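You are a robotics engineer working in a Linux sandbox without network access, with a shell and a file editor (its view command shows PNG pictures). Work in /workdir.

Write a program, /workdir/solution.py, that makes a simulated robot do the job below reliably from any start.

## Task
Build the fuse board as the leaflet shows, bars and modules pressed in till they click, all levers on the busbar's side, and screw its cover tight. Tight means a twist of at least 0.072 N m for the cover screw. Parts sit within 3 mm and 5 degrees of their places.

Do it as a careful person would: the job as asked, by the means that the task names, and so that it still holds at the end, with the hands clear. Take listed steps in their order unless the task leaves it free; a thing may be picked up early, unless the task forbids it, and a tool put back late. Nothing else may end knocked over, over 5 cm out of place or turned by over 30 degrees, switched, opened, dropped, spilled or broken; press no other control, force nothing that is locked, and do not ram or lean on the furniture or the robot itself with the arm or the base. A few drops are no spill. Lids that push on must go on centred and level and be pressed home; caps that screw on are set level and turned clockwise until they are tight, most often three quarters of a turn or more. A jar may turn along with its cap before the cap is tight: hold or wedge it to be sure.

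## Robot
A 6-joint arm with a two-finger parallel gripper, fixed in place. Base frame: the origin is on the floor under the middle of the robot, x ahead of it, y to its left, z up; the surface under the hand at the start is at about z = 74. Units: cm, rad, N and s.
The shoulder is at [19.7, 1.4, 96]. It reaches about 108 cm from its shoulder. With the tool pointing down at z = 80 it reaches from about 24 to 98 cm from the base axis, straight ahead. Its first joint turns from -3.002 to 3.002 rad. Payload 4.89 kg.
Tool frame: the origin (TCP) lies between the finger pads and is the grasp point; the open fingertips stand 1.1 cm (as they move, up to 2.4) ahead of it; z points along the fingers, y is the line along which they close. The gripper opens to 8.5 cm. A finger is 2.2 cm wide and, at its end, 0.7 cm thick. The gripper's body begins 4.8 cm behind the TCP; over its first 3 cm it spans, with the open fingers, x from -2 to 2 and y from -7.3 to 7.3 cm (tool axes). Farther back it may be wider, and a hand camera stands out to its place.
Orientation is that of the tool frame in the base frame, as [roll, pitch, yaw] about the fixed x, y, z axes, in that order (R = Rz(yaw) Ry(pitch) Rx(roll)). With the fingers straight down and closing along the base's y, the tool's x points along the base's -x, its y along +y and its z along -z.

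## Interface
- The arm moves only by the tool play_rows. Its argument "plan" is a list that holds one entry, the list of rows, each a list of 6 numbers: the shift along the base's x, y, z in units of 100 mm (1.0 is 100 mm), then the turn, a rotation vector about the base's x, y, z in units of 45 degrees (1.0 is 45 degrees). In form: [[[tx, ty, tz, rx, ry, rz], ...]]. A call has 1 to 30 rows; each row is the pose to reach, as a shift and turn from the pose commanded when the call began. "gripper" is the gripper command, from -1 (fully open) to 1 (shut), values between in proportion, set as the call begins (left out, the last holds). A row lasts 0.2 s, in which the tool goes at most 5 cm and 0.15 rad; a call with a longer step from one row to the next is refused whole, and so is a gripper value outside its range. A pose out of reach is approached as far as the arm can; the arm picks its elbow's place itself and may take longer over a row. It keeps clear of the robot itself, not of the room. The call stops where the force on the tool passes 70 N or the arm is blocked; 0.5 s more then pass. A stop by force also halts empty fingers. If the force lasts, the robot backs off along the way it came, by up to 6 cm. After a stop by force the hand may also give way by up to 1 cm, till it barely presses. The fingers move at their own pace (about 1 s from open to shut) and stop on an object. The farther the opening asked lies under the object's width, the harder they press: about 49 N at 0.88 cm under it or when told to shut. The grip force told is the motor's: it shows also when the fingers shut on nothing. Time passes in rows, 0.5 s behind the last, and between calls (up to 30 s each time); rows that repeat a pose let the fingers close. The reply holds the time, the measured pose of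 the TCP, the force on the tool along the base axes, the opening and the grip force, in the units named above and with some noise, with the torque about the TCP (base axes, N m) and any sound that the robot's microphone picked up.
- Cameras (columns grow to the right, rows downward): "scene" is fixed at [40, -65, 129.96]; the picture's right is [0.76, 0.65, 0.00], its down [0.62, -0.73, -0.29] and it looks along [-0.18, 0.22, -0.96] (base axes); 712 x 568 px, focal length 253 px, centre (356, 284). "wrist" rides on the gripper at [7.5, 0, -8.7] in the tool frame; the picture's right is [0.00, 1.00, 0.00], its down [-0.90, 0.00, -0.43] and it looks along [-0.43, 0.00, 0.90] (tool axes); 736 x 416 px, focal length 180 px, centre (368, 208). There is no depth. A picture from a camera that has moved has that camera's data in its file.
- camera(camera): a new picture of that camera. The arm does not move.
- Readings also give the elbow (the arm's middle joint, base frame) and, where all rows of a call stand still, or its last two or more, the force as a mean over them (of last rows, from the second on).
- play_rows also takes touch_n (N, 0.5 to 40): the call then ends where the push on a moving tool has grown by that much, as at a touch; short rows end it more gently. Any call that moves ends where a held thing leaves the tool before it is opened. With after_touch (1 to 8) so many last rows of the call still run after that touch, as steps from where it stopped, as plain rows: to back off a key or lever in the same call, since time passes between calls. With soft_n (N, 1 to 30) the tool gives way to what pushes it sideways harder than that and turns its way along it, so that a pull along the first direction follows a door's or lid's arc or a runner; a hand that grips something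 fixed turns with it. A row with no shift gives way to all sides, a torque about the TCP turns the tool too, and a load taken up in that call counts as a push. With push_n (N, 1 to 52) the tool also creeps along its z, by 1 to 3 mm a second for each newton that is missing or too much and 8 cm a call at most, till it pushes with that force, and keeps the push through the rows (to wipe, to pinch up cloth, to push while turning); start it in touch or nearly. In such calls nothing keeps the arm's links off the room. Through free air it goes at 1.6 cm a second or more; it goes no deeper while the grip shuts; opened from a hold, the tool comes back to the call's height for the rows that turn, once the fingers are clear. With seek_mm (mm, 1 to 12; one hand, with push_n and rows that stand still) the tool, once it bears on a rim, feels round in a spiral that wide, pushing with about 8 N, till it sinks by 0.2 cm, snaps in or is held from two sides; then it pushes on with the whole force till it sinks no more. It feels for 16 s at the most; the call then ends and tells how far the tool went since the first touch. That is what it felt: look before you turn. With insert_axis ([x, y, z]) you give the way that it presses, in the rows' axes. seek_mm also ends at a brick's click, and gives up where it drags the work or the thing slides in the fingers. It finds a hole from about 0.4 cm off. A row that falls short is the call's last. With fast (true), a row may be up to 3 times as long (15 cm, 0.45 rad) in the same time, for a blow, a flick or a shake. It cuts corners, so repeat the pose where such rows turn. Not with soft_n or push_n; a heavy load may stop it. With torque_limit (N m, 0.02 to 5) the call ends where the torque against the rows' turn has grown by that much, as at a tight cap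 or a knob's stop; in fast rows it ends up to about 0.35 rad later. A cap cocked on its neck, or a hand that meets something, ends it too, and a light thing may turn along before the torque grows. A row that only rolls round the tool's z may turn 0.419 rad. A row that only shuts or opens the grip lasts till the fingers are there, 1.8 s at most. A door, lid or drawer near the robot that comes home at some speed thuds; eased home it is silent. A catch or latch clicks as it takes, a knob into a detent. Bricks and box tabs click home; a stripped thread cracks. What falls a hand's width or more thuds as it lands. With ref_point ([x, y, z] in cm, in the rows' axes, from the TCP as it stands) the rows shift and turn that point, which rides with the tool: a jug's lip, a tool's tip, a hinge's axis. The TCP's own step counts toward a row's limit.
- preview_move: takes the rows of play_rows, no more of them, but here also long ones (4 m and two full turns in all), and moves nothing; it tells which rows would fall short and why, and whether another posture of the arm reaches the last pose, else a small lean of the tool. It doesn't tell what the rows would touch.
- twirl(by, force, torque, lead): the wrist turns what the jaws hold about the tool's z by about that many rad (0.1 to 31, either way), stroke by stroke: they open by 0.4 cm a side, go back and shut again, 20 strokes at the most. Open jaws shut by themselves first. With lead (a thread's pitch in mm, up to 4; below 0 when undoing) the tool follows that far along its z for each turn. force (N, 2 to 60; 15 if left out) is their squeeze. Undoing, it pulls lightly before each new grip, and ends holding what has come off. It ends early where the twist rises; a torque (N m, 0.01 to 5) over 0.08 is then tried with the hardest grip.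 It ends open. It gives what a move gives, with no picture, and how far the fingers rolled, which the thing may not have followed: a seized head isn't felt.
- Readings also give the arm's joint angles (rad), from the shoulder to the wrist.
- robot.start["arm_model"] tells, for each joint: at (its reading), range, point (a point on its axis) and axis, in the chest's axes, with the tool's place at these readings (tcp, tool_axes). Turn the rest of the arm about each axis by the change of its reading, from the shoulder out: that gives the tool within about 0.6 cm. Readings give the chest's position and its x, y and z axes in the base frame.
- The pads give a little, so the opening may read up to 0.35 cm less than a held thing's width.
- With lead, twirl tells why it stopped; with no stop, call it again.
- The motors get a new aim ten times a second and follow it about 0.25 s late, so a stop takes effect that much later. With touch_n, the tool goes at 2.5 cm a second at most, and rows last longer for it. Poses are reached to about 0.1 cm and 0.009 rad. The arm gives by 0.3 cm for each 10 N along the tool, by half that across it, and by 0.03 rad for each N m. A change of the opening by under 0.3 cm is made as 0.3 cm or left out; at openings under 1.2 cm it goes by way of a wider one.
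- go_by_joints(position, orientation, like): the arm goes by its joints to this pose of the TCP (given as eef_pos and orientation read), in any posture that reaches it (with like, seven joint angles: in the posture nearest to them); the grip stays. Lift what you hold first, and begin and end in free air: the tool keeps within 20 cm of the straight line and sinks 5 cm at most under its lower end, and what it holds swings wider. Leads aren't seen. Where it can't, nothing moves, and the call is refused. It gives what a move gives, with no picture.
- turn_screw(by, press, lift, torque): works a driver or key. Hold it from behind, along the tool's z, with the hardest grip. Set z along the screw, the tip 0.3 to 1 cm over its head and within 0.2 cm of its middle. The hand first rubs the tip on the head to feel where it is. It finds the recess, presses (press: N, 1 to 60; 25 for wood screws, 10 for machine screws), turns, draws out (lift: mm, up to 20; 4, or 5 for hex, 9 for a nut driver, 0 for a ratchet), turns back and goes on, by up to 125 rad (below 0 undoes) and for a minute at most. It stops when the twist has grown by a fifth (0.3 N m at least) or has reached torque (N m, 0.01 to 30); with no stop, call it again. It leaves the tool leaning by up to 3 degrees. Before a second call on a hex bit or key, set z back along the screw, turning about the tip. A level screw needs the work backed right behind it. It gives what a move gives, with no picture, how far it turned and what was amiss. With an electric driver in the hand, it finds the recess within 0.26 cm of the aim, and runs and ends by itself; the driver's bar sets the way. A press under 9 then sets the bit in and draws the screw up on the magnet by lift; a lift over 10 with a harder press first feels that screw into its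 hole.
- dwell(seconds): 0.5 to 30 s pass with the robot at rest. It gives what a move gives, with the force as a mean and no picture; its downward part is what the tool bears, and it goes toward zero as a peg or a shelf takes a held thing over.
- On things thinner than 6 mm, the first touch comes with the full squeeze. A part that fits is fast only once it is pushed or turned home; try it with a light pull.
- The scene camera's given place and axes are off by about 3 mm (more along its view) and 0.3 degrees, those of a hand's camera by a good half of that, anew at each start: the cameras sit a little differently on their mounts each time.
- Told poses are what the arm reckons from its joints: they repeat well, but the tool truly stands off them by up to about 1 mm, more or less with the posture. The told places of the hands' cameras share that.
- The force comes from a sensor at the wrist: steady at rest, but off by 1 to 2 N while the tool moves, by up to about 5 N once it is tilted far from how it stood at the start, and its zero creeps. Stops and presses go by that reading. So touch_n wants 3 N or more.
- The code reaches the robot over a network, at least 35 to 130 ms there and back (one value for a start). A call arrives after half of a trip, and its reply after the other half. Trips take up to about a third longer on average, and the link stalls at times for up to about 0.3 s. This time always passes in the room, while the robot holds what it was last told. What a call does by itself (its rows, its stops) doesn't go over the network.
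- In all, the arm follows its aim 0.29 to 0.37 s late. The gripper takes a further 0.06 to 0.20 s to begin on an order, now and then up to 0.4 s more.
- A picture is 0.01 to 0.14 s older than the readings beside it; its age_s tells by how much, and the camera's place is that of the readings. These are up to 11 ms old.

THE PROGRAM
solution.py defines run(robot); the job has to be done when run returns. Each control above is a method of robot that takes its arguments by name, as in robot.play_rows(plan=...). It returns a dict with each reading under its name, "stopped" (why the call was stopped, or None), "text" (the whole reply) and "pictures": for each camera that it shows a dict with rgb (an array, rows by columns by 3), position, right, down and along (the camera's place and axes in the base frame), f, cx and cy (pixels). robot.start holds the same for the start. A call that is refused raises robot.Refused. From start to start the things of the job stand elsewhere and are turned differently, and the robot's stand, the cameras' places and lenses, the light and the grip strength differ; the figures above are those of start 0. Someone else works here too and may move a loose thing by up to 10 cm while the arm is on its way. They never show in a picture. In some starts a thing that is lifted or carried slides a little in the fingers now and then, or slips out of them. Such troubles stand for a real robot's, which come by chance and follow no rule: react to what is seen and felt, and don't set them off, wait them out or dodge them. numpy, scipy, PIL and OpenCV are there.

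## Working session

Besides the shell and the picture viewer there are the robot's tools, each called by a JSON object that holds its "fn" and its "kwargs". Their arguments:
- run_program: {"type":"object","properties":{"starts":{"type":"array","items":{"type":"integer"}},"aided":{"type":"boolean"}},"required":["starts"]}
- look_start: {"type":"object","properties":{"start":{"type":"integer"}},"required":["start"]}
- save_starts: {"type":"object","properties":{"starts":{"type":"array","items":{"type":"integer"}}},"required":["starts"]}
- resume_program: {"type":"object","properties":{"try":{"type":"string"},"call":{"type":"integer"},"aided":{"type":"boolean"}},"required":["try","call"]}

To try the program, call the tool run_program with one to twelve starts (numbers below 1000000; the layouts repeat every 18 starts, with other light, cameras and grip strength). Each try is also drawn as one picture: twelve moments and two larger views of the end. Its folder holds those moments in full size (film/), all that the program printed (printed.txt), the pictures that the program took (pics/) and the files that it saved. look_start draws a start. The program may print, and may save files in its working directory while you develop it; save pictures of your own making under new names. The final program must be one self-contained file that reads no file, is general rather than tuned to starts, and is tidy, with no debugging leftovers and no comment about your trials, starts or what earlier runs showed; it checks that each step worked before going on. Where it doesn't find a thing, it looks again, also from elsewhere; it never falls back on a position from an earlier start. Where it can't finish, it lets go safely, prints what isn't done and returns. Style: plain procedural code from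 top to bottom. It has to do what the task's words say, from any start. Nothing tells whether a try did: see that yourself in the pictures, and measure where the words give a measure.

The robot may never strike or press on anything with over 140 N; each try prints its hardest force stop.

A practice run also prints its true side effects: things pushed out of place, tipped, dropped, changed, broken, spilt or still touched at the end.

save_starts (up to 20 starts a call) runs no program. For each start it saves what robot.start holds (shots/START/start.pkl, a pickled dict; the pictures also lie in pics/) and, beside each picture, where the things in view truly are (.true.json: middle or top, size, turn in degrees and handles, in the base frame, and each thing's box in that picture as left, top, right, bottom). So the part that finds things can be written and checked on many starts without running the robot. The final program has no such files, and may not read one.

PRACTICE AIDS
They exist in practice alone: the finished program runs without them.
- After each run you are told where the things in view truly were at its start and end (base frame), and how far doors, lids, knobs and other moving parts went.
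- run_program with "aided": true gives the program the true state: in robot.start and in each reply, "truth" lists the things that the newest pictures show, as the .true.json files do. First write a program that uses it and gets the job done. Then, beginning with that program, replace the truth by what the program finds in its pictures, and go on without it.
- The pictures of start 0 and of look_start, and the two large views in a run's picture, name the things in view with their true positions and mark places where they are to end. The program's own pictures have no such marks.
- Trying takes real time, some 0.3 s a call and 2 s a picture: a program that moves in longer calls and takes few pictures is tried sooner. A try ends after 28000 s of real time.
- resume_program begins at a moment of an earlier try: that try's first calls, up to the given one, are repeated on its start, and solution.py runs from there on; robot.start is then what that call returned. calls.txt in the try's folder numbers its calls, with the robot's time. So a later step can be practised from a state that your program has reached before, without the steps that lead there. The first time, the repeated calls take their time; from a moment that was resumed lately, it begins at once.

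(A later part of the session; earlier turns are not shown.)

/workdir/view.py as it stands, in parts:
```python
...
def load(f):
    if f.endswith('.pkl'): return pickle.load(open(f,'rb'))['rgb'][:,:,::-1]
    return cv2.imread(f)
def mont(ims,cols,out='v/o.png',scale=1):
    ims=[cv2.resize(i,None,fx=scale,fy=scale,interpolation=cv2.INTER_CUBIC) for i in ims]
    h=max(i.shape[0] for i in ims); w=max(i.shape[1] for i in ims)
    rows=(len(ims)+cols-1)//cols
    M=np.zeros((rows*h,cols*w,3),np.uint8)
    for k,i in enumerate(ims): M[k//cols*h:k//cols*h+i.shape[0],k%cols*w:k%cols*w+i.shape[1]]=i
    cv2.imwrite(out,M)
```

```bash
cd /workdir; cat src/a_head.py src/b_arm.py
```

```text
"""Builds the fuse board. Lengths are in cm; poses are 4 x 4 matrices in the base frame."""
from types import SimpleNamespace

import cv2
import numpy as np
from scipy.spatial.transform import Rotation

UP = np.array([0.0, 0.0, 1.0])
AXES = np.eye(3)

arm = SimpleNamespace()
world = SimpleNamespace()


class Trouble(Exception):
    """A step did not work out."""


# ---------------------------------------------------------------- geometry

def pose(turn=AXES, place=(0, 0, 0)):
    T = np.eye(4)
    T[:3, :3], T[:3, 3] = turn, place
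    return T


def shift(x=0.0, y=0.0, z=0.0):
    return pose(place=(x, y, z))


def spin(axis, degrees):
    c, s = np.cos(np.radians(degrees)), np.sin(np.radians(degrees))
    i, j = (axis + 1) % 3, (axis + 2) % 3
    T = np.eye(4)
    T[i, i], T[i, j], T[j, i], T[j, j] = c, -s, s, c
    return T


def inverse(T):
    return pose(T[:3, :3].T, -T[:3, :3].T @ T[:3, 3])


def apply(T, points):
    return np.asarray(points, float) @ T[:3, :3].T + T[:3, 3]


def unit(v):
    return np.asarray(v, float) / np.linalg.norm(v)


def rotation_vector(R):
    return Rotation.from_matrix(R).as_rotvec()


def rotation_matrix(v):
    return Rotation.from_rotvec(v).as_matrix()


def degrees_between(A, B):
    return np.degrees(np.linalg.norm(rotation_vector(A[:3, :3] @ B[:3, :3].T)))


def heading(v):
    return np.degrees(np.arctan2(v[1], v[0]))


def solids(bounds, T=np.eye(4)):
    """Boxes given by their two corners, as rows of centre, half size and axes, placed at T."""
    bounds = np.asarray(bounds, float).reshape(-1, 2, 3)
    axes = np.tile(T[:3, :3].ravel(), (len(bounds), 1))
    return np.hstack([apply(T, bounds.mean(1)), abs(bounds[:, 1] - bounds[:, 0]) / 2, axes])


def moved(T, boxes):
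    axes = T[:3, :3] @ boxes[:, 6:].reshape(-1, 3, 3)
    return np.hstack([apply(T, boxes[:, :3]), boxes[:, 3:6], axes.reshape(-1, 9)])


def extent(boxes):
    """Half size of each box along the base axes."""
    return (abs(boxes[:, 6:].reshape(-1, 3, 3)) * boxes[:, None, 3:6]).sum(2)


def lowest(boxes):
    return (boxes[:, 2] - extent(boxes)[:, 2]).min()


def gap(A, B, most=3.0):
    """The least distance between two sets of boxes, by separating axes; below 0 where they overlap."""
    if not len(A) or not len(B):
        return most
    apart = abs(A[:, None, :3] - B[None, :, :3]) - extent(A)[:, None] - extent(B)[None]
    i, j = np.nonzero(apart.max(2) < most)
    if not len(i):
        return most
    a, b = A[i, 6:].reshape(-1, 3, 3), B[j, 6:].reshape(-1, 3, 3)
    ea, eb = a.transpose(0, 2, 1), b.transpose(0, 2, 1)
    axes = np.concatenate([ea, eb, np.cross(ea[:, :, None], eb[:, None]).reshape(-1, 9, 3)], 1)
    length = np.linalg.norm(axes, axis=2)
    room = abs(axes @ (A[i, :3] - B[j, :3])[:, :, None]) - abs(axes @ a) @ A[i, 3:6, None] - abs(axes @ b) @ B[j, 3:6, None]
    room = np.where(length > 0.05, room[:, :, 0] / np.maximum(length, 0.05), -np.inf)
    return min(most, room.max(1).min())


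def blocked(points, eye, boxes, skin=0.0):
    """Which points are hidden from the eye by the boxes, each grown by skin."""
    boxes = boxes[boxes[:, 3:6].min(1) + skin > 0.005]
    hidden = np.zeros(len(points), bool)
    for box in boxes:
        R, half = box[6:].reshape(3, 3), box[3:6] + skin
        start, way = (points - box[:3]) @ R, (eye - points) @ R
        way[abs(way) < 1e-9] = 1e-9
        near, far = (-half - start) / way, (half - start) / way
        enter, leave = np.minimum(near, far).max(1), np.maximum(near, far).min(1)
        hidden |= (enter < leave) & (leave > 0) & (enter < 1)
    return hidden


# ---------------------------------------------------------------- the arm and its hand

UPPER_ARM, FOREARM, WRIST_SIDE, WRIST_OUT, TOOL_LENGTH = 42.5, 39.2, 13.4, 10.0, 24.2
JOINT_LOW = np.array([-2.9, -1.6, 0.22, -1.1, 0.22, -2.98])
JOINT_HIGH = np.array([2.9, 1.9, 2.75, 4.7, 2.9, 2.98])
FLIP = np.diag([-1.0, 1.0, -1.0])
FULL_OPENING = 8.52
PAD = 1.1
SPRING = 0.03
CAMERA = np.array([7.5, 0.0, -8.7])


def joints_for(T):
    """The six joint angles that put the tool at T, the elbow up; the arm is straight where T is too far."""
    wrist = T[:3, 3] - TOOL_LENGTH * T[:3, 2] - arm.base
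    out = np.sqrt(max(wrist[0] ** 2 + wrist[1] ** 2 - WRIST_SIDE ** 2, 1.0))
    q1 = np.arctan2(wrist[1], wrist[0]) - np.arctan2(WRIST_SIDE, out)
    M = spin(2, -np.degrees(q1))[:3, :3] @ T[:3, :3] @ FLIP
    pitch, roll, q6 = np.arctan2(M[0, 2], M[2, 2]), -np.arcsin(np.clip(M[1, 2], -1, 1)), -np.arctan2(M[1, 0], M[1, 1])
    out, high = out - WRIST_OUT * np.cos(pitch), wrist[2] + WRIST_OUT * np.sin(pitch)
    q3 = np.arccos(np.clip((out ** 2 + high ** 2 - UPPER_ARM ** 2 - FOREARM ** 2) / (2 * UPPER_ARM * FOREARM), -1, 1))
    q2 = np.arctan2(out, high) - np.arctan2(FOREARM * np.sin(q3), UPPER_ARM + FOREARM * np.cos(q3))
    return np.array([q1, q2, q3, q2 + q3 - pitch, np.pi / 2 - roll, q6])


def links_at(q):
    """Frames of the forearm's end, of the wrist's middle and of the tool at these joint angles."""
    d = np.degrees(q)
    forearm = (pose(place=arm.base) @ spin(2, d[0]) @ spin(1, d[1]) @ shift(z=UPPER_ARM)
               @ spin(1, d[2]) @ shift(z=FOREARM))
    wrist = forearm @ spin(1, -d[3]) @ shift(y=WRIST_SIDE)
    return forearm, wrist, wrist @ shift(x=WRIST_OUT) @ spin(0, 90 - d[4]) @ pose(FLIP) @ spin(2, d[5]) @ shift(z=TOOL_LENGTH)


def reachable(T):
    q = joints_for(T)
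    return bool((q > JOINT_LOW).all() and (q < JOINT_HIGH).all())


def fingertip(opening):
    """How far the fingertips stand ahead of the TCP."""
    return np.sqrt(5.715 ** 2 - ((opening - 1.1) / 2) ** 2) - 3.255


def pads(opening):
    y, z = opening / 2, fingertip(opening)
    return solids([[(-PAD, s * y, z - 3.75), (PAD, s * (y + 0.7), z)] for s in (-1, 1)])


def hand(opening):
    """The gripper's outline in the tool frame."""
    y, z = opening / 2, fingertip(opening)
    bounds = [[(-2, -4.2, -10.3), (2, 4.2, -7)], [(-2, -2.5, -7), (2, 2.5, -4.8)],
              [(-5.7, -1.8, -13.2), (-3, 1.8, -8.4)], [(3, -0.8, -13.6), (7.5, 0.8, -11)]]
    parts = [pads(opening), solids([(-1.75, -1.8, -3.4), (1.75, 1.8, -0.1)], pose(place=CAMERA) @ spin(1, -25.5))]
    parts += [solids([(-3.9, -1.6, -29), (3.9, 1.6, -10.2)], spin(2, a)) for a in (0, 45, 90, 135)]
    for s in (-1, 1):
        bounds += [[(-0.8, s * y, z - 3.9), (0.8, s * (y + 1.25), z - 0.6)]]
        knuckle, elbow = (y + 2.2, z - 5.0), (5.9 + 0.6 * min(opening / 4, 1), -7.0 - 0.31 * opening)
        for start, end, half_x, half in (((1.3, -7.8), (y + 0.75, z - 4.3), 2.0, 0.6), (knuckle, elbow, 1.3, 0.85),
                                         ((y + 0.8, z - 4.7), knuckle, 1.3, 0.7), ((3.1, -8.4), elbow, 1.0, 0.85)):
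            way = np.subtract(end, start) * (s, 1)
            along = shift(0, s * start[0], start[1]) @ spin(0, heading(way))
            parts.append(solids([(-half_x, -half, -half), (half_x, np.linalg.norm(way) + half, half)], along))
    return np.vstack(parts + [solids(bounds)])


def arm_outline(T):
    forearm, wrist, _ = links_at(joints_for(T))
    return np.vstack([solids([(-4, -5.5, -FOREARM), (4, 7, 4)], forearm), solids([(-5.5, -7, -4), (14, 4, 4)], wrist)])


def tool_down(place, camera_heading):
    """The tool pointing straight down, with its camera on the side given in degrees."""
    return pose(place=place) @ spin(2, camera_heading + 180) @ pose(FLIP)


def note(reply):
    arm.reply = reply
    arm.at = pose(Rotation.from_euler("xyz", reply["orientation"]).as_matrix(), reply["eef_pos"])
    arm.opening = reply["gripper_width"]
    arm.force = np.array(reply.get("mean force", reply["contact_force"]))
    arm.heard += " ".join(line for line in reply["text"].splitlines() if line.startswith("heard"))


def play(poses, **options):
    """Moves the tool through the poses, one to a row. Returns whether it got to the last one."""
    for first in range(0, len(poses), 30):
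        part = poses[first:first + 30]
        rows = [np.r_[(T[:3, 3] - arm.aim[:3, 3]) / 10, rotation_vector(T[:3, :3] @ arm.aim[:3, :3].T) / (np.pi / 4)].tolist()
                for T in part]
        note(arm.robot.play_rows(plan=[rows], **options))
        if arm.reply["stopped"] or "out of reach" in arm.reply["text"]:
            arm.aim = arm.at
            return False
        arm.aim = part[-1]
    return True


def line(A, B, step=4.0):
    way, turn = B[:3, 3] - A[:3, 3], rotation_vector(B[:3, :3] @ A[:3, :3].T)
    count = max(1, int(np.ceil(max(np.linalg.norm(way) / step, np.linalg.norm(turn) / 0.12))))
    return [pose(rotation_matrix(turn * k / count) @ A[:3, :3], A[:3, 3] + way * k / count) for k in range(1, count + 1)]


def glide(T, step=4.0):
    return play(line(arm.aim, T, step) + [T])


def settle(T):
    """Brings the tool to T in free air, and takes out what the arm falls short by."""
    for _ in range(3):
        arm.aim = arm.at
        if np.linalg.norm(arm.at[:3, 3] - T[:3, 3]) < 0.025 and degrees_between(arm.at, T) < 0.2:
            break
        glide(T, 1.0)
    arm.aim = arm.at


def feel(T, newtons=5.0, step=0.4):
    """Moves slowly to T. Returns whether the tool touched something on its way."""
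    return not play(line(arm.aim, T, step), touch_n=newtons)


def set_opening(opening, rows=1):
    play([arm.aim] * rows, gripper=float(np.clip(1 - 2 * opening / FULL_OPENING, -1, 1)))


def push(newtons, rows=3, **options):
    """Pushes along the tool's z. The arm's aim then lies deeper than the tool, by the arm's give."""
    play([arm.aim] * rows, push_n=newtons, **options)
    along = arm.aim[:3, 2]
    arm.aim = arm.aim @ shift(z=(arm.at[:3, 3] - arm.aim[:3, 3]) @ along + SPRING * max(-arm.force @ along, 0))


def raised(T, height):
    return shift(z=height) @ T


def route(A, B, load):
    """Poses from A up over everything, across by the joints, and down to B."""
    outline = np.vstack([hand(arm.opening), load])

    def clear(T):
        return raised(T, max(0.0, world.bench + world.headroom - lowest(moved(T, outline))))

    start, end = joints_for(clear(A)), joints_for(clear(B))
    count = int(np.ceil(abs(end - start).max() / 0.1))
    corners = [clear(A)] + [clear(links_at(start + (end - start) * k / count)[2]) for k in range(1, count)] + [clear(B), B]
    poses = []
    for corner in corners:
        poses += line(poses[-1] if poses else A, corner)
    return poses


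def travel(T, load=np.zeros((0, 15))):
    """Takes the tool, and the load given in its frame, to T by way of free air."""
    if not play(route(arm.aim, T, load) + [T]):
        raise Trouble("the arm was stopped on its way")
    arm.aim = arm.at
```

```bash
cd /workdir; cat exp/dbg.py exp/e5.py; cat meas.py view.py; cat fitdev.py f2m.py
```

```text
import pickle
def brief(tag=''):
    r=arm.reply
    extra=[l for l in r['text'].split('\n') if not l.startswith(('chest','elbow','joint','t:','eef','orient','contact','torque','gripper_w','grip_f','mean','stops so'))]
    print(tag,r['eef_pos'],'F',r.get('mean force',r['contact_force']),'T',r['torque'],'w',r['gripper_width'],r['grip_force'],[e[:getattr(arm,'cut',60)] for e in extra])
def snap(name,cam='wrist'):
    r=arm.robot.camera(camera=cam)
    d=dict(r['pictures'][cam]); d['eef_pos']=arm.reply['eef_pos']; d['orientation']=arm.reply['orientation']; d['truth']=r.get('truth'); d['opening']=arm.opening
    pickle.dump(d,open(f'snap_{name}.pkl','wb')); return d
def truth(name,cam='scene'):
    r=arm.robot.camera(camera=cam)
    for t in r.get('truth',[]):
        if name in t['name']: print('   TRUTH',t['name'],t['centre'],'case',apply(inverse(CASE4),t['centre']).round(2),t['yaw'],t['tilt'])
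CASE4=shift(65.39,-38.32,74)@spin(2,-134.04)
def begin0(robot):
    arm.robot=robot; arm.heard=''; arm.base=np.array([6,0,96.]); note(robot.start); arm.aim=arm.at; world.bench=74.0; world.headroom=12.0
def grasp0(axis,width,G,back,limits,side):
    "tool pose in the part frame"
    back=unit(back); y=AXES[axis]*side; z=-back; x=np.cross(y,z)
    t=np.array(G,float)-0.9*back
    for n,d in limits:
        n=np.array(n,float); t=t+n*max(0,d+PAD*abs(x@n)-t@n)
    return pose(np.column_stack([x,y,z]),t-z*fingertip(width))
def pick0(T,w,wo):
    set_opening(wo); travel(raised(T,3)); settle(raised(T,3)); print('  touched',feel(T)); set_opening(0,2); brief('grip')
def put0(T,wo):
    travel(raised(T,10)); glide(raised(T,1)); settle(raised(T,1)); feel(raised(T,-.3),4,0.1); brief('put'); print('  dz',arm.at[2,3]-T[2,3]); set_opening(wo); glide(raised(arm.aim,8),2)
def camlow(P,f):
    return min((f(s) for s in (1,-1)),key=lambda g:(P@g)[2,0])
def best(P,g):
    c=[P@spin(2,0) for _ in [0]]
    out=[]
    for a in range(0,360,15):
        Q=pose(place=P[:3,3])@spin(2,a)@pose(P[:3,:3]); T=Q@g
        if reachable(T): q=joints_for(T); out.append((abs(q[4]-1.57)+0.3*abs(q[5])+ (T[:3,2]@[0.6,-0.8,0]<0)*2,a,Q))
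    return min(out,key=lambda o:o[0])[2]
def seat(P,g,wo,name):
    T=P@g; travel(raised(T,8)); glide(raised(T,1.6)); settle(raised(T,1.6)); snap(name); feel(raised(T,-1.5),4,0.1); brief('touch'); print('  dz',arm.at[2,3]-T[2,3])
    for n in (10,20,30,40):
        arm.heard=''; push(n); brief(f'push{n}')
        if arm.heard: break
    print('  dz',arm.at[2,3]-T[2,3]); glide(arm.at); set_opening(wo); glide(raised(arm.aim,8)); truth(name)
def run(robot):
    begin0(robot)
    c,s=np.cos(np.radians(30)),np.sin(np.radians(30))
    # earth bar by its ends
    P=shift(19.823,-63.137,74.6)@spin(2,4.87)@spin(0,90)
    g=camlow(P,lambda k:grasp0(0,8.0,(0,0,.75),(0,c,s),[((0,1,0),-.48),((0,0,1),.12)],k))
    print(joints_for(P@g)); pick0(P@g,8,8.6); glide(raised(arm.aim,5)); snap('earthhand')
    Q=best(shift(24,-57,74),g); print(joints_for(Q@g)); put0(Q@g,8.6); truth('earth bar')
    g=grasp0(1,0.9,(0,0,1.6),(0,0,1),[((0,0,1),1.6)],-1)
    if not reachable(Q@g): g=g@spin(2,180)
    pick0(Q@g,.9,2.5)
    S=CASE4@shift(-5.6,6.6,2.7)
    seat(S,g,2.2,'earth bar')
    # busbar on end
    P=shift(34.27,-49.966,74.6)@spin(2,-158.85)@spin(0,90)
    g=camlow(P,lambda k:grasp0(2,2.6,(0.9,0,1.3),(s,c,0),[((0,1,0),-.48)],k))
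    print(joints_for(P@g)); pick0(P@g,2.6,4); glide(raised(arm.aim,5)); snap('bushand')
    Q=best(shift(39,-42,81.5)@spin(1,-90),g); print(joints_for(Q@g)); put0(Q@g,4); glide(raised(arm.aim,5)); truth('busbar'); snap('busend','scene')
    arm.robot.dwell(seconds=5); truth('busbar')
    gs=[grasp0(1,1.2,(0,0,.8),(s,0,c),[((0,0,1),.2)],k) for k in (1,-1)]
    g=max(gs,key=lambda g:(Q@g)[2,0]); print(reachable(Q@g),joints_for(Q@g))
    world.headroom=17; pick0(Q@g,1.2,3); glide(raised(arm.aim,8)); snap('bushand2')
    U=shift(39,-42,74)@spin(2,46); 
    if not reachable(U@g): U=U@spin(2,180)
    put0(U@g,3); truth('busbar'); world.headroom=12
    g=grasp0(1,0.6,(0,0,1.7),(0,0,1),[((0,0,1),1.7)],-1)
    pick0(U@g,.9,2.5)
    seat(CASE4@shift(-1.8,-6.6,2.7),g,2.2,'busbar')
import pickle,cv2,glob,numpy as np
from scipy.spatial.transform import Rotation as Rot
def L(f):
    d=pickle.load(open(f,'rb')); d['C']=np.column_stack([d['right'],d['down'],d['along']]); return d
def proj(v,P):
    q=(P-v['position'])@v['C']; return np.stack([v['cx']+v['f']*q[...,0]/q[...,2],v['cy']+v['f']*q[...,1]/q[...,2]],-1)
def Rz(a): return Rot.from_euler('z',a,degrees=True).as_matrix()
def rect(v,o,R,xr,yr,z,s=30,off=-0.5):
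    x=np.arange(xr[0],xr[1],1/s); y=np.arange(yr[1],yr[0],-1/s); X,Y=np.meshgrid(x,y)
    P=np.stack([X,Y,X*0+z],-1)@R.T+o; uv=(proj(v,P)+off).astype(np.float32)
    return cv2.remap(v['rgb'],uv[...,0],uv[...,1],cv2.INTER_CUBIC)
def grid(im,xr,yr,s,step=1):
    im=im.copy()
    for x in np.arange(np.ceil(xr[0]),xr[1],step):
        u=int(round((x-xr[0])*s)); im[::6,u]=(0,255,255); cv2.putText(im,f'{x:g}',(u+2,10),0,0.35,(255,255,0))
    for y in np.arange(np.ceil(yr[0]),yr[1],step):
        u=int(round((yr[1]-y)*s)); 
        if u<len(im): im[u,::6]=(0,255,255); cv2.putText(im,f'{y:g}',(2,u-2),0,0.35,(255,255,0))
    return im
def sweep(vs,o,R,xr,yr,zs):
    out=[]
    for z in zs:
        g=[cv2.GaussianBlur(rect(v,o,R,xr,yr,z,20).astype(np.float32),(0,0),1) for v in vs]
        g=[np.concatenate([cv2.Sobel(a,-1,1,0).ravel(),cv2.Sobel(a,-1,0,1).ravel()]) for a in g]
        g=np.array([a/np.linalg.norm(a) for a in g]); out.append(np.linalg.norm(g.mean(0)))
    return round(float(zs[int(np.argmax(out))]),2),round(float(max(out)),2)
import sys,pickle,cv2,numpy as np
def load(f):
    if f.endswith('.pkl'): return pickle.load(open(f,'rb'))['rgb'][:,:,::-1]
    return cv2.imread(f)
def mont(ims,cols,out='v/o.png',scale=1):
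    ims=[cv2.resize(i,None,fx=scale,fy=scale,interpolation=cv2.INTER_CUBIC) for i in ims]
    h=max(i.shape[0] for i in ims); w=max(i.shape[1] for i in ims)
    rows=(len(ims)+cols-1)//cols
    M=np.zeros((rows*h,cols*w,3),np.uint8)
    for k,i in enumerate(ims): M[k//cols*h:k//cols*h+i.shape[0],k%cols*w:k%cols*w+i.shape[1]]=i
    cv2.imwrite(out,M)
from meas import *
from scipy.optimize import least_squares
def box(x0,x1,y0,y1,z0,z1): return np.array([[min(x0,x1),min(y0,y1),min(z0,z1)],[max(x0,x1),max(y0,y1),max(z0,z1)]],float)
def samples(B0,gap=0.3):
    "returns list (box index, frac xyz, axis)"
    idx=[];fr=[];ax=[]
    for i,(lo,hi) in enumerate(B0):
        d=hi-lo
        for a in range(3):
            if d[a]<0.25: continue
            n=max(1,int(d[a]/gap)); t=(np.arange(n)+0.5)/n
            t=t[(t*d[a]>0.12)&((1-t)*d[a]>0.12)]
            b,c=[k for k in range(3) if k!=a]
            for sb in ((0,1) if d[b]>0.02 else (1,)):
                for sc in ((0,1) if d[c]>0.02 else (1,)):
                    f=np.zeros((len(t),3)); f[:,a]=t; f[:,b]=sb; f[:,c]=sc
                    P=lo+f*d
                    flat=d.min()<=0.02
                    if not flat:
                        q=[]
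                        for eb in (-1,1):
                            for ec in (-1,1):
                                Q=P.copy(); Q[:,b]+=eb*0.03; Q[:,c]+=ec*0.03
                                q.append(((Q[:,None]>B0[:,0])&(Q[:,None]<B0[:,1])).all(2).any(1))
                        k=np.sum(q,0); keep=(k==1)|(k==3)
                        f=f[keep]
                    fr.append(f); idx+= [i]*len(f); ax+=[a]*len(f)
    return np.array(idx),np.vstack(fr),np.array(ax)
def hidden(P,eye,B,eps=0.02):
    B=B[(B[:,1]-B[:,0]).min(1)>2*eps]
    if len(B)==0: return np.zeros(len(P),bool)
    d=eye-P; d=np.where(abs(d)<1e-9,1e-9,d)
    t0=(B[:,0]+eps-P[:,None])/d[:,None]; t1=(B[:,1]-eps-P[:,None])/d[:,None]
    a=np.minimum(t0,t1).max(2); b=np.maximum(t0,t1).min(2)
    return ((a<b)&(b>0)&(a<1)).any(1)
def gripmask(v,uv):
    u=abs(uv[:,0]-368); w=uv[:,1]
    return (w>275)&(u<330)|((w>228)&(u>50)&(u<60+(w-228)*2.6+20))
def cam(v,m):
    C=v['C']@Rot.from_rotvec(m[3:6]).as_matrix()
    return dict(position=v['position']+v['C']@m[:3],C=C,f=v['f']*(1+m[6]),cx=v['cx'],cy=v['cy'])
def search(v,uv,n,rng,thr=6):
    if 'F' not in v: v['F']=cv2.GaussianBlur(v['rgb'].astype(np.float32),(0,0),0.6)
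    s=np.arange(-rng-1,rng+1.01,0.25)
    Q=(uv[:,None]+n[:,None]*s[:,None]-0.5).astype(np.float32); t=np.stack([-n[:,1],n[:,0]],1)[:,None].astype(np.float32)
    pr=sum(cv2.remap(v['F'],Q[...,0]+k*t[...,0],Q[...,1]+k*t[...,1],cv2.INTER_CUBIC) for k in (-1,0,1))/3
    g=np.linalg.norm(pr[:,4:]-pr[:,:-4],axis=2); s=s[2:-2]
    pk=(g[:,1:-1]>=g[:,:-2])&(g[:,1:-1]>g[:,2:])
    sc=np.where(pk,np.sqrt(g[:,1:-1])*np.exp(-0.5*(s[1:-1]/(0.6*rng))**2),0)
    k=sc.argmax(1)+1; r=np.arange(len(k)); a,b,c=g[r,k-1],g[r,k],g[r,k+1]
    off=s[k]+0.25*0.5*(a-c)/np.minimum(a-2*b+c,-1e-6)
    return off,np.where((sc.max(1)>0)&(b>thr),np.minimum(b/30,1),0)
def fit(views,model,par,free,pose,m=np.zeros(7),fitm=(),R0=np.eye(3),ranges=(5,3,2,1.5,1.5),gap=0.3,posefree=(0,1,3),verbose=True,use=None,mask=gripmask):
    par=dict(par); pose=np.array(pose,float); m=m.copy(); posefree=list(posefree); fitm=list(fitm)
    def unpack(x):
        p=dict(par); p.update(zip(free,x)); q=pose.copy(); q[posefree]=x[len(free):len(free)+len(posefree)]; mm=m.copy(); mm[fitm]=x[len(free)+len(posefree):]
        return p,q,mm
    x=np.r_[[par[k] for k in free],pose[posefree],m[fitm]]; x0=x.copy()
    for rng in ranges:
        p,q,mm=unpack(x); B=np.array(model(p)); idx,fr,ax=samples(B,gap); R=Rz(q[3])@R0
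        Pl=B[idx,0]+fr*(B[idx,1]-B[idx,0]); P=Pl@R.T+q[:3]; T=R.T[ax]; obs=[]
        for v in views:
            c=cam(v,mm); uv=proj(c,P); t=proj(c,P+0.05*T)-uv; ln=np.linalg.norm(t,axis=1); t/=ln[:,None]+1e-9
            ok=~hidden(Pl,(c['position']-q[:3])@R,B)&(uv>8).all(1)&(uv<[728,408]).all(1)&((P-c['position'])@c['C'][:,2]>2)&~mask(v,uv)&(ln>0.08)
            if use is not None: ok&=use(idx,Pl,P)
            i=np.flatnonzero(ok); n=np.stack([-t[i,1],t[i,0]],1)
            if len(i)==0: continue
            off,w=search(v,uv[i],n,rng); g=w>0
            obs.append((v,i[g],n[g],(uv[i]+n*off[:,None])[g],w[g])); v['uv']=uv[i]
        def res(x):
            p,q,mm=unpack(x); B=np.array(model(p)); P=(B[idx,0]+fr*(B[idx,1]-B[idx,0]))@(Rz(q[3])@R0).T+q[:3]
            return np.concatenate([((proj(cam(v,mm),P[i])-u)*n).sum(1)*w for v,i,n,u,w in obs]+[(x-x0)*0.3])
        r=least_squares(res,x,loss='cauchy',f_scale=0.15*rng,max_nfev=25,x_scale='jac'); x=r.x
    p,q,mm=unpack(x)
    if verbose: print({k:round(float(p[k]),3) for k in free},'pose',q.round(3),'m',mm.round(3) if fitm else "",'med',np.median(abs(r.fun)).round(3),len(r.fun))
    return p,q,mm
def overlay(v,s=3,crop=None):
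    im=cv2.resize(v['rgb'][:,:,::-1],None,fx=s,fy=s,interpolation=cv2.INTER_CUBIC)
    for u in v['uv']: cv2.circle(im,(int(u[0]*s*16-8),int(u[1]*s*16-8)),14,(255,0,255),-1,cv2.LINE_AA,4)
    lo=np.maximum((v['uv'].min(0)-10)*s,0).astype(int); hi=((v['uv'].max(0)+10)*s).astype(int)
    return im[lo[1]:hi[1],lo[0]:hi[0]]
from fitdev import *
from view import mont
V=lambda k:L(f'runs/005_start4/snap_{k}.pkl')
_,_,m=pickle.load(open('v/case.pkl','rb'))
def module(p):
    globals().update(p)
    return [box(-w,w,-l,l,zf,zs),box(-w,w,-n,n,zs,zn),box(-w,w,-l,-g,0,zf),box(-w,w,g,l,0,zf),box(-lw,lw,l0,l1,zn,zl),box(-sw,sw,s0,s1,zn,zn)]
def bar(p):
    globals().update(p)
    return [box(-l,l,-w,w,0,h),box(-l2,l2,-w2,w2,h,h2)]
def bus(p):
    globals().update(p)
    return [box(-l,l,-w,w,0,h),box(-l2,l2,-w2,w2,h,h2)]+[box((k-3.5)*pt-tw,(k-3.5)*pt+tw,-w3,w3,h2,h3) for k in range(8)]
def entry(p):
    globals().update(p)
    return [box(-l,l,-w,-g,0,h),box(-l,l,g,w,0,h),box(-c,c,-g,g,z0,h)]
def blank(p):
    globals().update(p)
    return [box(-w,w,-l,l,zf,h),box(-w,w,-l,-g,0,zf),box(-w,w,g,l,0,zf)]
def lie(axis,s): return Rot.from_euler(axis,90*s,degrees=True).as_matrix()
ims=[]
def go(name,model,par,free,centre,yaw,R0,hz,extra=(),yaws=(60,140,230)):
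    vs=[V(f'{name}{y}') for y in yaws]+[V(e) for e in extra]
    o=np.array(centre)-Rz(yaw)@R0@[0,0,hz]
    print(name,end=' ')
    p,q,_=fit(vs,model,par,[],[*o,yaw],m,R0=R0,ranges=(8,5,3),verbose=False,gap=0.2)
    p,q,_=fit(vs,model,p,free,q,m,R0=R0,ranges=(4,3,2,1.5),gap=0.2)
    print('   centre',(q[:3]+Rz(q[3])@R0@[0,0,hz]).round(2))
    ims.extend([overlay(vs[0],2.5),overlay(vs[-1-len(extra)],2.5)])
```

```bash
cd /workdir; cat starts.txt | head -80; python3 -c "
import json;d=json.load(open('shots/4/pics/000_scene.true.json')) if False else None"; ls shots/4/pics; ls runs/004_start4 runs/005_start4 runs/008_start4; python3 -c "import numpy,scipy,cv2,sys;print(sys.version,numpy.__version__,scipy.__version__,cv2.__version__)"; which gcc g++ cc; python3 -c "import numba" ; python3 -c "import mujoco"
```

```text
=== start 0 [24.64, -51.23, 99.78] [3.14, 0.0, 3.142] scene [ 40.   -65.   129.96] [-0.1844  0.2178 -0.9584] 253.4 (568, 712, 3) wrist f 179.8 (416, 736, 3) [0.0, 0.01, 95.99]
   fuse board case [63.1, -48.6, 77.7] [30.0, 22.4, 7.4] 126.0 0 
   cable entry [54.0, -28.2, 75.7] [4.6, 1.4, 3.4] -23.0 0 
   cable entry [68.0, -10.4, 75.7] [4.6, 1.4, 3.4] 38.0 0 
   fuse board cover [85.8, -29.3, 75.3] [26.8, 20.8, 2.6] -132.0 0 
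   earth bar [20.3, -69.7, 74.6] [8.0, 1.2, 2.5] 73.0 90 
   neutral bar [14.8, -64.8, 74.6] [8.0, 1.2, 2.5] 39.0 90 
   busbar [45.0, -35.2, 75.3] [15.0, 1.2, 2.6] -138.0 0 
   main switch [32.8, -51.8, 75.8] [3.6, 8.2, 7.8] 105.0 90 
   earth leakage switch [32.7, -86.7, 75.8] [3.6, 8.2, 7.8] -102.0 90 
   orange lever breaker [30.7, -67.8, 77.9] [1.8, 8.2, 7.8] -133.0 0 
   orange lever breaker [43.0, -59.6, 77.9] [1.8, 8.2, 7.8] -122.0 0 
   blue lever breaker [52.2, -62.1, 77.9] [1.8, 8.2, 7.8] -132.0 0 
   blue lever breaker [44.4, -71.5, 77.9] [1.8, 8.2, 7.8] -148.0 0 
   green lever breaker [48.7, -84.2, 77.9] [1.8, 8.2, 7.8] -166.0 0 
   green lever breaker [37.9, -63.2, 77.9] [1.8, 8.2, 7.8] -145.0 0 
   blanking module [65.5, -23.0, 74.9] [1.8, 4.5, 7.0] 29.0 90 
=== start 1 [7.7, -50.39, 104.64] [-3.142, 0.0, 3.14] scene [  5.   -65.   145.96] [ 0.3648  0.3783 -0.8508] 363.7 (568, 712, 3) wrist f 179.8 (416, 736, 3) [-0.02, -0.01, 95.99]
   fuse board case [58.8, -36.4, 77.7] [30.0, 22.4, 7.4] 145.0 0 
   cable entry [35.0, -38.7, 75.7] [4.6, 1.4, 3.4] -136.0 0 
   cable entry [55.2, -12.2, 75.7] [4.6, 1.4, 3.4] -150.0 0 
   fuse board cover [87.3, -13.1, 75.3] [26.8, 20.8, 2.6] -135.0 0 
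   earth bar [31.3, -51.2, 74.6] [8.0, 1.2, 2.5] -152.0 90 
   neutral bar [39.8, -80.7, 74.6] [8.0, 1.2, 2.5] -142.0 90 
   busbar [35.7, -26.0, 74.6] [15.0, 1.2, 2.6] -124.0 90 
   main switch [38.8, -45.6, 77.9] [3.6, 8.2, 7.8] -145.0 0 
   earth leakage switch [53.7, -72.1, 75.8] [3.6, 8.2, 7.8] 77.0 90 
   orange lever breaker [29.3, -62.2, 77.9] [1.8, 8.2, 7.8] -119.0 0 
   orange lever breaker [48.0, -54.1, 77.9] [1.8, 8.2, 7.8] -135.0 0 
   blue lever breaker [40.4, -57.2, 77.9] [1.8, 8.2, 7.8] -134.0 0 
   blue lever breaker [26.7, -68.4, 77.9] [1.8, 8.2, 7.8] -147.0 0 
   green lever breaker [40.2, -63.5, 77.9] [1.8, 8.2, 7.8] -121.0 0 
   green lever breaker [28.6, -41.7, 77.9] [1.8, 8.2, 7.8] -132.0 0 
   blanking module [64.8, -10.6, 74.9] [1.8, 4.5, 7.0] -136.0 90 
=== start 2 [52.36, -7.76, 100.64] [-3.141, 0.0, -3.14] scene [ 22.   -50.   145.95] [ 0.3546  0.132  -0.9256] 321.0 (568, 712, 3) wrist f 179.8 (416, 736, 3) [0.02, -0.02, 96.0]
   fuse board case [63.9, -38.5, 77.7] [30.0, 22.4, 7.4] -133.0 0 
   cable entry [34.4, -46.6, 75.7] [4.6, 1.4, 3.4] 12.0 0 
   cable entry [51.2, -20.2, 75.7] [4.6, 1.4, 3.4] 1.0 0 
   fuse board cover [96.1, -17.0, 75.3] [26.8, 20.8, 2.6] 54.0 0 
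   earth bar [17.2, -58.2, 74.6] [8.0, 1.2, 2.5] 129.0 90 
   neutral bar [30.1, -58.3, 74.6] [8.0, 1.2, 2.5] -112.0 90 
   busbar [51.2, -27.1, 75.3] [15.0, 1.2, 2.6] -130.0 0 
   main switch [46.1, -52.7, 75.8] [3.6, 8.2, 7.8] 174.0 90 
   earth leakage switch [56.2, -74.1, 75.8] [3.6, 8.2, 7.8] 39.0 90 
   orange lever breaker [25.5, -63.8, 77.9] [1.8, 8.2, 7.8] -139.0 0 
   orange lever breaker [54.6, -60.5, 77.9] [1.8, 8.2, 7.8] -102.0 0 
   blue lever breaker [38.3, -54.4, 77.9] [1.8, 8.2, 7.8] -137.0 0 
   blue lever breaker [37.8, -75.2, 77.9] [1.8, 8.2, 7.8] -103.0 0 
   green lever breaker [44.1, -65.6, 77.9] [1.8, 8.2, 7.8] -137.0 0 
   green lever breaker [40.1, -68.3, 77.9] [1.8, 8.2, 7.8] -131.0 0 
   blanking module [63.8, -16.1, 74.9] [1.8, 4.5, 7.0] -166.0 90 
=== start 3 [7.14, -54.29, 100.45] [-3.141, 0.0, 3.14] scene [ 40.   -65.   145.96] [-0.247   0.3803 -0.8913] 238.6 (568, 712, 3) wrist f 179.8 (416, 736, 3) [0.01, -0.01, 96.02]
   fuse board case [68.4, -45.2, 77.7] [30.0, 22.4, 7.4] -137.0 0 
   cable entry [73.1, -14.1, 75.7] [4.6, 1.4, 3.4] -10.0 0 
   cable entry [66.3, -22.5, 75.7] [4.6, 1.4, 3.4] 52.0 0 
   fuse board cover [98.5, -24.1, 75.3] [26.8, 20.8, 2.6] -125.0 0 
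   earth bar [34.4, -57.6, 74.6] [8.0, 1.2, 2.5] 28.0 90 
   neutral bar [20.4, -73.9, 74.6] [8.0, 1.2, 2.5] 75.0 90 
   busbar [45.5, -45.6, 74.6] [15.0, 1.2, 2.6] -132.0 90 
   main switch [47.6, -55.1, 75.8] [3.6, 8.2, 7.8] -127.0 90 
   earth leakage switch [33.7, -85.2, 75.8] [3.6, 8.2, 7.8] -61.0 90 
   orange lever breaker [28.6, -66.5, 77.9] [1.8, 8.2, 7.8] -133.0 0 
   orange lever breaker [71.5, -68.5, 77.9] [1.8, 8.2, 7.8] -123.0 0 
   blue lever breaker [47.7, -74.3, 77.9] [1.8, 8.2, 7.8] -155.0 0 
   blue lever breaker [38.8, -75.7, 77.9] [1.8, 8.2, 7.8] -145.0 0 
   green lever breaker [65.1, -82.9, 77.9] [1.8, 8.2, 7.8] -144.0 0 
   green lever breaker [39.0, -67.1, 77.9] [1.8, 8.2, 7.8] -154.0 0 
   blanking module [84.0, -54.8, 74.9] [1.8, 4.5, 7.0] 10.0 90 
=== start 4 [58.55, -25.19, 103.42] [3.142, 0.002, 3.14] scene [ 40.   -50.   145.95] [ 0.2496 -0.168  -0.9537] 310.3 (568, 712, 3) wrist f 179.8 (416, 736, 3) [-0.0, 0.01, 96.0]
   fuse board case [65.3, -38.3, 77.7] [30.0, 22.4, 7.4] -134.0 0 
   cable entry [45.1, -35.2, 75.7] [4.6, 1.4, 3.4] -117.0 0 
   cable entry [52.2, -23.3, 75.7] [4.6, 1.4, 3.4] 178.0 0 
   fuse board cover [91.8, -19.6, 75.3] [26.8, 20.8, 2.6] -138.0 0 
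   earth bar [19.9, -64.3, 74.6] [8.0, 1.2, 2.5] 5.0 90 
   neutral bar [55.7, -77.4, 74.6] [8.0, 1.2, 2.5] -55.0 90 
   busbar [33.8, -48.7, 74.6] [15.0, 1.2, 2.6] -159.0 90 
   main switch [52.5, -53.6, 77.9] [3.6, 8.2, 7.8] 52.0 0 
   earth leakage switch [58.4, -67.5, 75.8] [3.6, 8.2, 7.8] -57.0 90 
   orange lever breaker [29.8, -67.5, 77.9] [1.8, 8.2, 7.8] -132.0 0 
   orange lever breaker [48.0, -58.6, 77.9] [1.8, 8.2, 7.8] -134.0 0 
000_scene.json
000_scene.png
000_scene.true.json
000_wrist.json
000_wrist.png
000_wrist.true.json
runs/004_start4:
calls.txt
film
film.png
pics
printed.txt
snap_bus.pkl
snap_case.pkl
snap_cover.pkl
snap_leaf.pkl
snap_leaf00.pkl
snap_leaf01.pkl
snap_leaf02.pkl
snap_leaf10.pkl
snap_leaf11.pkl
snap_leaf12.pkl
snap_leaf20.pkl
snap_leaf21.pkl
snap_leaf22.pkl
snap_leafscene.pkl
snap_mods.pkl
snap_small.pkl
snap_tools.pkl
solution.py

runs/005_start4:
calls.txt
film
film.png
pics
printed.txt
snap_blank140.pkl
snap_blank230.pkl
snap_blank60.pkl
snap_block140.pkl
snap_block230.pkl
snap_block60.pkl
snap_blue140.pkl
snap_blue230.pkl
snap_blue60.pkl
snap_bus140.pkl
snap_bus230.pkl
snap_bus60.pkl
snap_case0.pkl
snap_case1.pkl
snap_case10.pkl
snap_case11.pkl
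snap_case12.pkl
snap_case13.pkl
snap_case2.pkl
snap_case3.pkl
snap_case4.pkl
snap_case5.pkl
snap_case6.pkl
snap_case7.pkl
snap_case8.pkl
snap_case9.pkl
snap_caseh.pkl
snap_cover0.pkl
snap_cover1.pkl
snap_cover2.pkl
snap_driver140.pkl
snap_driver230.pkl
snap_driver60.pkl
snap_earth140.pkl
snap_earth230.pkl
snap_earth60.pkl
snap_entry140.pkl
snap_entry230.pkl
snap_entry60.pkl
snap_main140.pkl
snap_main230.pkl
snap_main60.pkl
snap_rcd140.pkl
snap_rcd230.pkl
snap_rcd60.pkl
snap_screw230.pkl
solution.py

runs/008_start4:
calls.txt
film
film.png
pics
printed.txt
snap_busbar.pkl
snap_busend.pkl
snap_bushand.pkl
snap_bushand2.pkl
snap_earth bar.pkl
snap_earthhand.pkl
solution.py
3.13.15 (main, Aug  5 2026, 12:25:43) [GCC 15.3.0] 2.3.5 1.16.1 4.12.0which: no gcc in (/usr/local/sbin:/usr/local/bin:/usr/sbin:/usr/bin:/sbin:/bin)
which: no g++ in (/usr/local/sbin:/usr/local/bin:/usr/sbin:/usr/bin:/sbin:/bin)
which: no cc in (/usr/local/sbin:/usr/local/bin:/usr/sbin:/usr/bin:/sbin:/bin)
Traceback (most recent call last):
  File "<string>", line 1, in <module>
    import numba
ModuleNotFoundError: No module named 'numba'
```

View /workdir/start0/pics/000_scene.png

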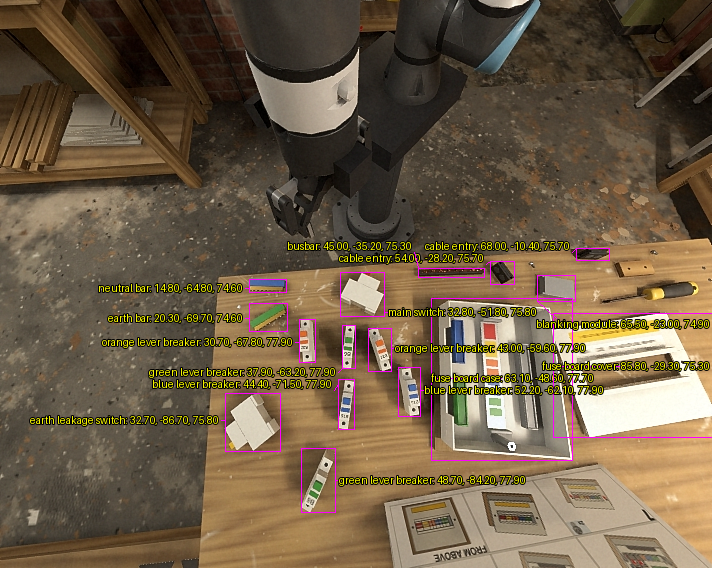

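```bash
cd /workdir; cat > /tmp/a.py <<'E'
import sys; sys.path.insert(0,'/workdir')
from view import *
ims=[load(f'runs/005_start4/snap_{k}.pkl') for k in ('screw230','block140','driver140','cover1')]
mont(ims,2)
E
python3 /tmp/a.py; python3 - <<'E'
import re
txt=open('/workdir/starts.txt').read().split('=== ')[1:]
for t in txt:
    L=t.splitlines()
    print(L[0].split()[1], [l.strip().replace('fuse board ','')[:70] for l in L if 'case' in l or 'cover' in l])
E
```

```text
0 ['case [63.1, -48.6, 77.7] [30.0, 22.4, 7.4] 126.0 0', 'cover [85.8, -29.3, 75.3] [26.8, 20.8, 2.6] -132.0 0']
1 ['case [58.8, -36.4, 77.7] [30.0, 22.4, 7.4] 145.0 0', 'cover [87.3, -13.1, 75.3] [26.8, 20.8, 2.6] -135.0 0']
2 ['case [63.9, -38.5, 77.7] [30.0, 22.4, 7.4] -133.0 0', 'cover [96.1, -17.0, 75.3] [26.8, 20.8, 2.6] 54.0 0']
3 ['case [68.4, -45.2, 77.7] [30.0, 22.4, 7.4] -137.0 0', 'cover [98.5, -24.1, 75.3] [26.8, 20.8, 2.6] -125.0 0']
4 ['case [65.3, -38.3, 77.7] [30.0, 22.4, 7.4] -134.0 0', 'cover [91.8, -19.6, 75.3] [26.8, 20.8, 2.6] -138.0 0']
5 ['case [49.4, -51.2, 77.7] [30.0, 22.4, 7.4] -135.0 0', 'cover [84.2, -29.0, 75.3] [26.8, 20.8, 2.6] 36.0 0']
6 ['case [55.9, -52.0, 77.7] [30.0, 22.4, 7.4] -141.0 0', 'cover [88.1, -27.5, 75.3] [26.8, 20.8, 2.6] 157.0 0']
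7 ['case [57.8, -34.9, 77.7] [30.0, 22.4, 7.4] -143.0 0', 'cover [89.2, -7.9, 75.3] [26.8, 20.8, 2.6] 38.0 0']
8 ['case [57.7, -45.4, 77.7] [30.0, 22.4, 7.4] -138.0 0', 'cover [95.1, -20.3, 75.3] [26.8, 20.8, 2.6] 125.0 0']
9 ['case [63.3, -44.7, 77.7] [30.0, 22.4, 7.4] -138.0 0', 'cover [85.0, -21.8, 75.3] [26.8, 20.8, 2.6] -129.0 0']
10 ['case [60.8, -51.4, 77.7] [30.0, 22.4, 7.4] -135.0 0', 'cover [88.6, -28.7, 75.3] [26.8, 20.8, 2.6] -149.0 0']
11 ['case [63.4, -35.5, 77.7] [30.0, 22.4, 7.4] -135.0 0', 'cover [93.4, -17.3, 75.3] [26.8, 20.8, 2.6] -143.0 0']
12 ['case [65.4, -51.3, 77.7] [30.0, 22.4, 7.4] 50.0 0', 'cover [89.6, -27.0, 75.3] [26.8, 20.8, 2.6] 134.0 0']
13 ['case [73.0, -11.0, 77.7] [30.0, 22.4, 7.4] -42.0 0', 'cover [108.6, 9.0, 75.3] [26.8, 20.8, 2.6] -140.0 0']
14 ['case [65.4, -34.1, 77.7] [30.0, 22.4, 7.4] 135.0 0', 'cover [87.6, -13.4, 75.3] [26.8, 20.8, 2.6] -127.0 0']
15 ['case [58.9, -32.7, 77.7] [30.0, 22.4, 7.4] -133.0 0', 'cover [84.4, -18.0, 75.3] [26.8, 20.8, 2.6] -43.0 0']
16 ['case [53.5, -42.9, 77.7] [30.0, 22.4, 7.4] 37.0 0', 'cover [81.0, -21.6, 75.3] [26.8, 20.8, 2.6] -129.0 0']
17 ['case [46.8, -48.1, 77.7] [30.0, 22.4, 7.4] -129.0 0', 'cover [78.1, -24.9, 75.3] [26.8, 20.8, 2.6] 44.0 0']
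```

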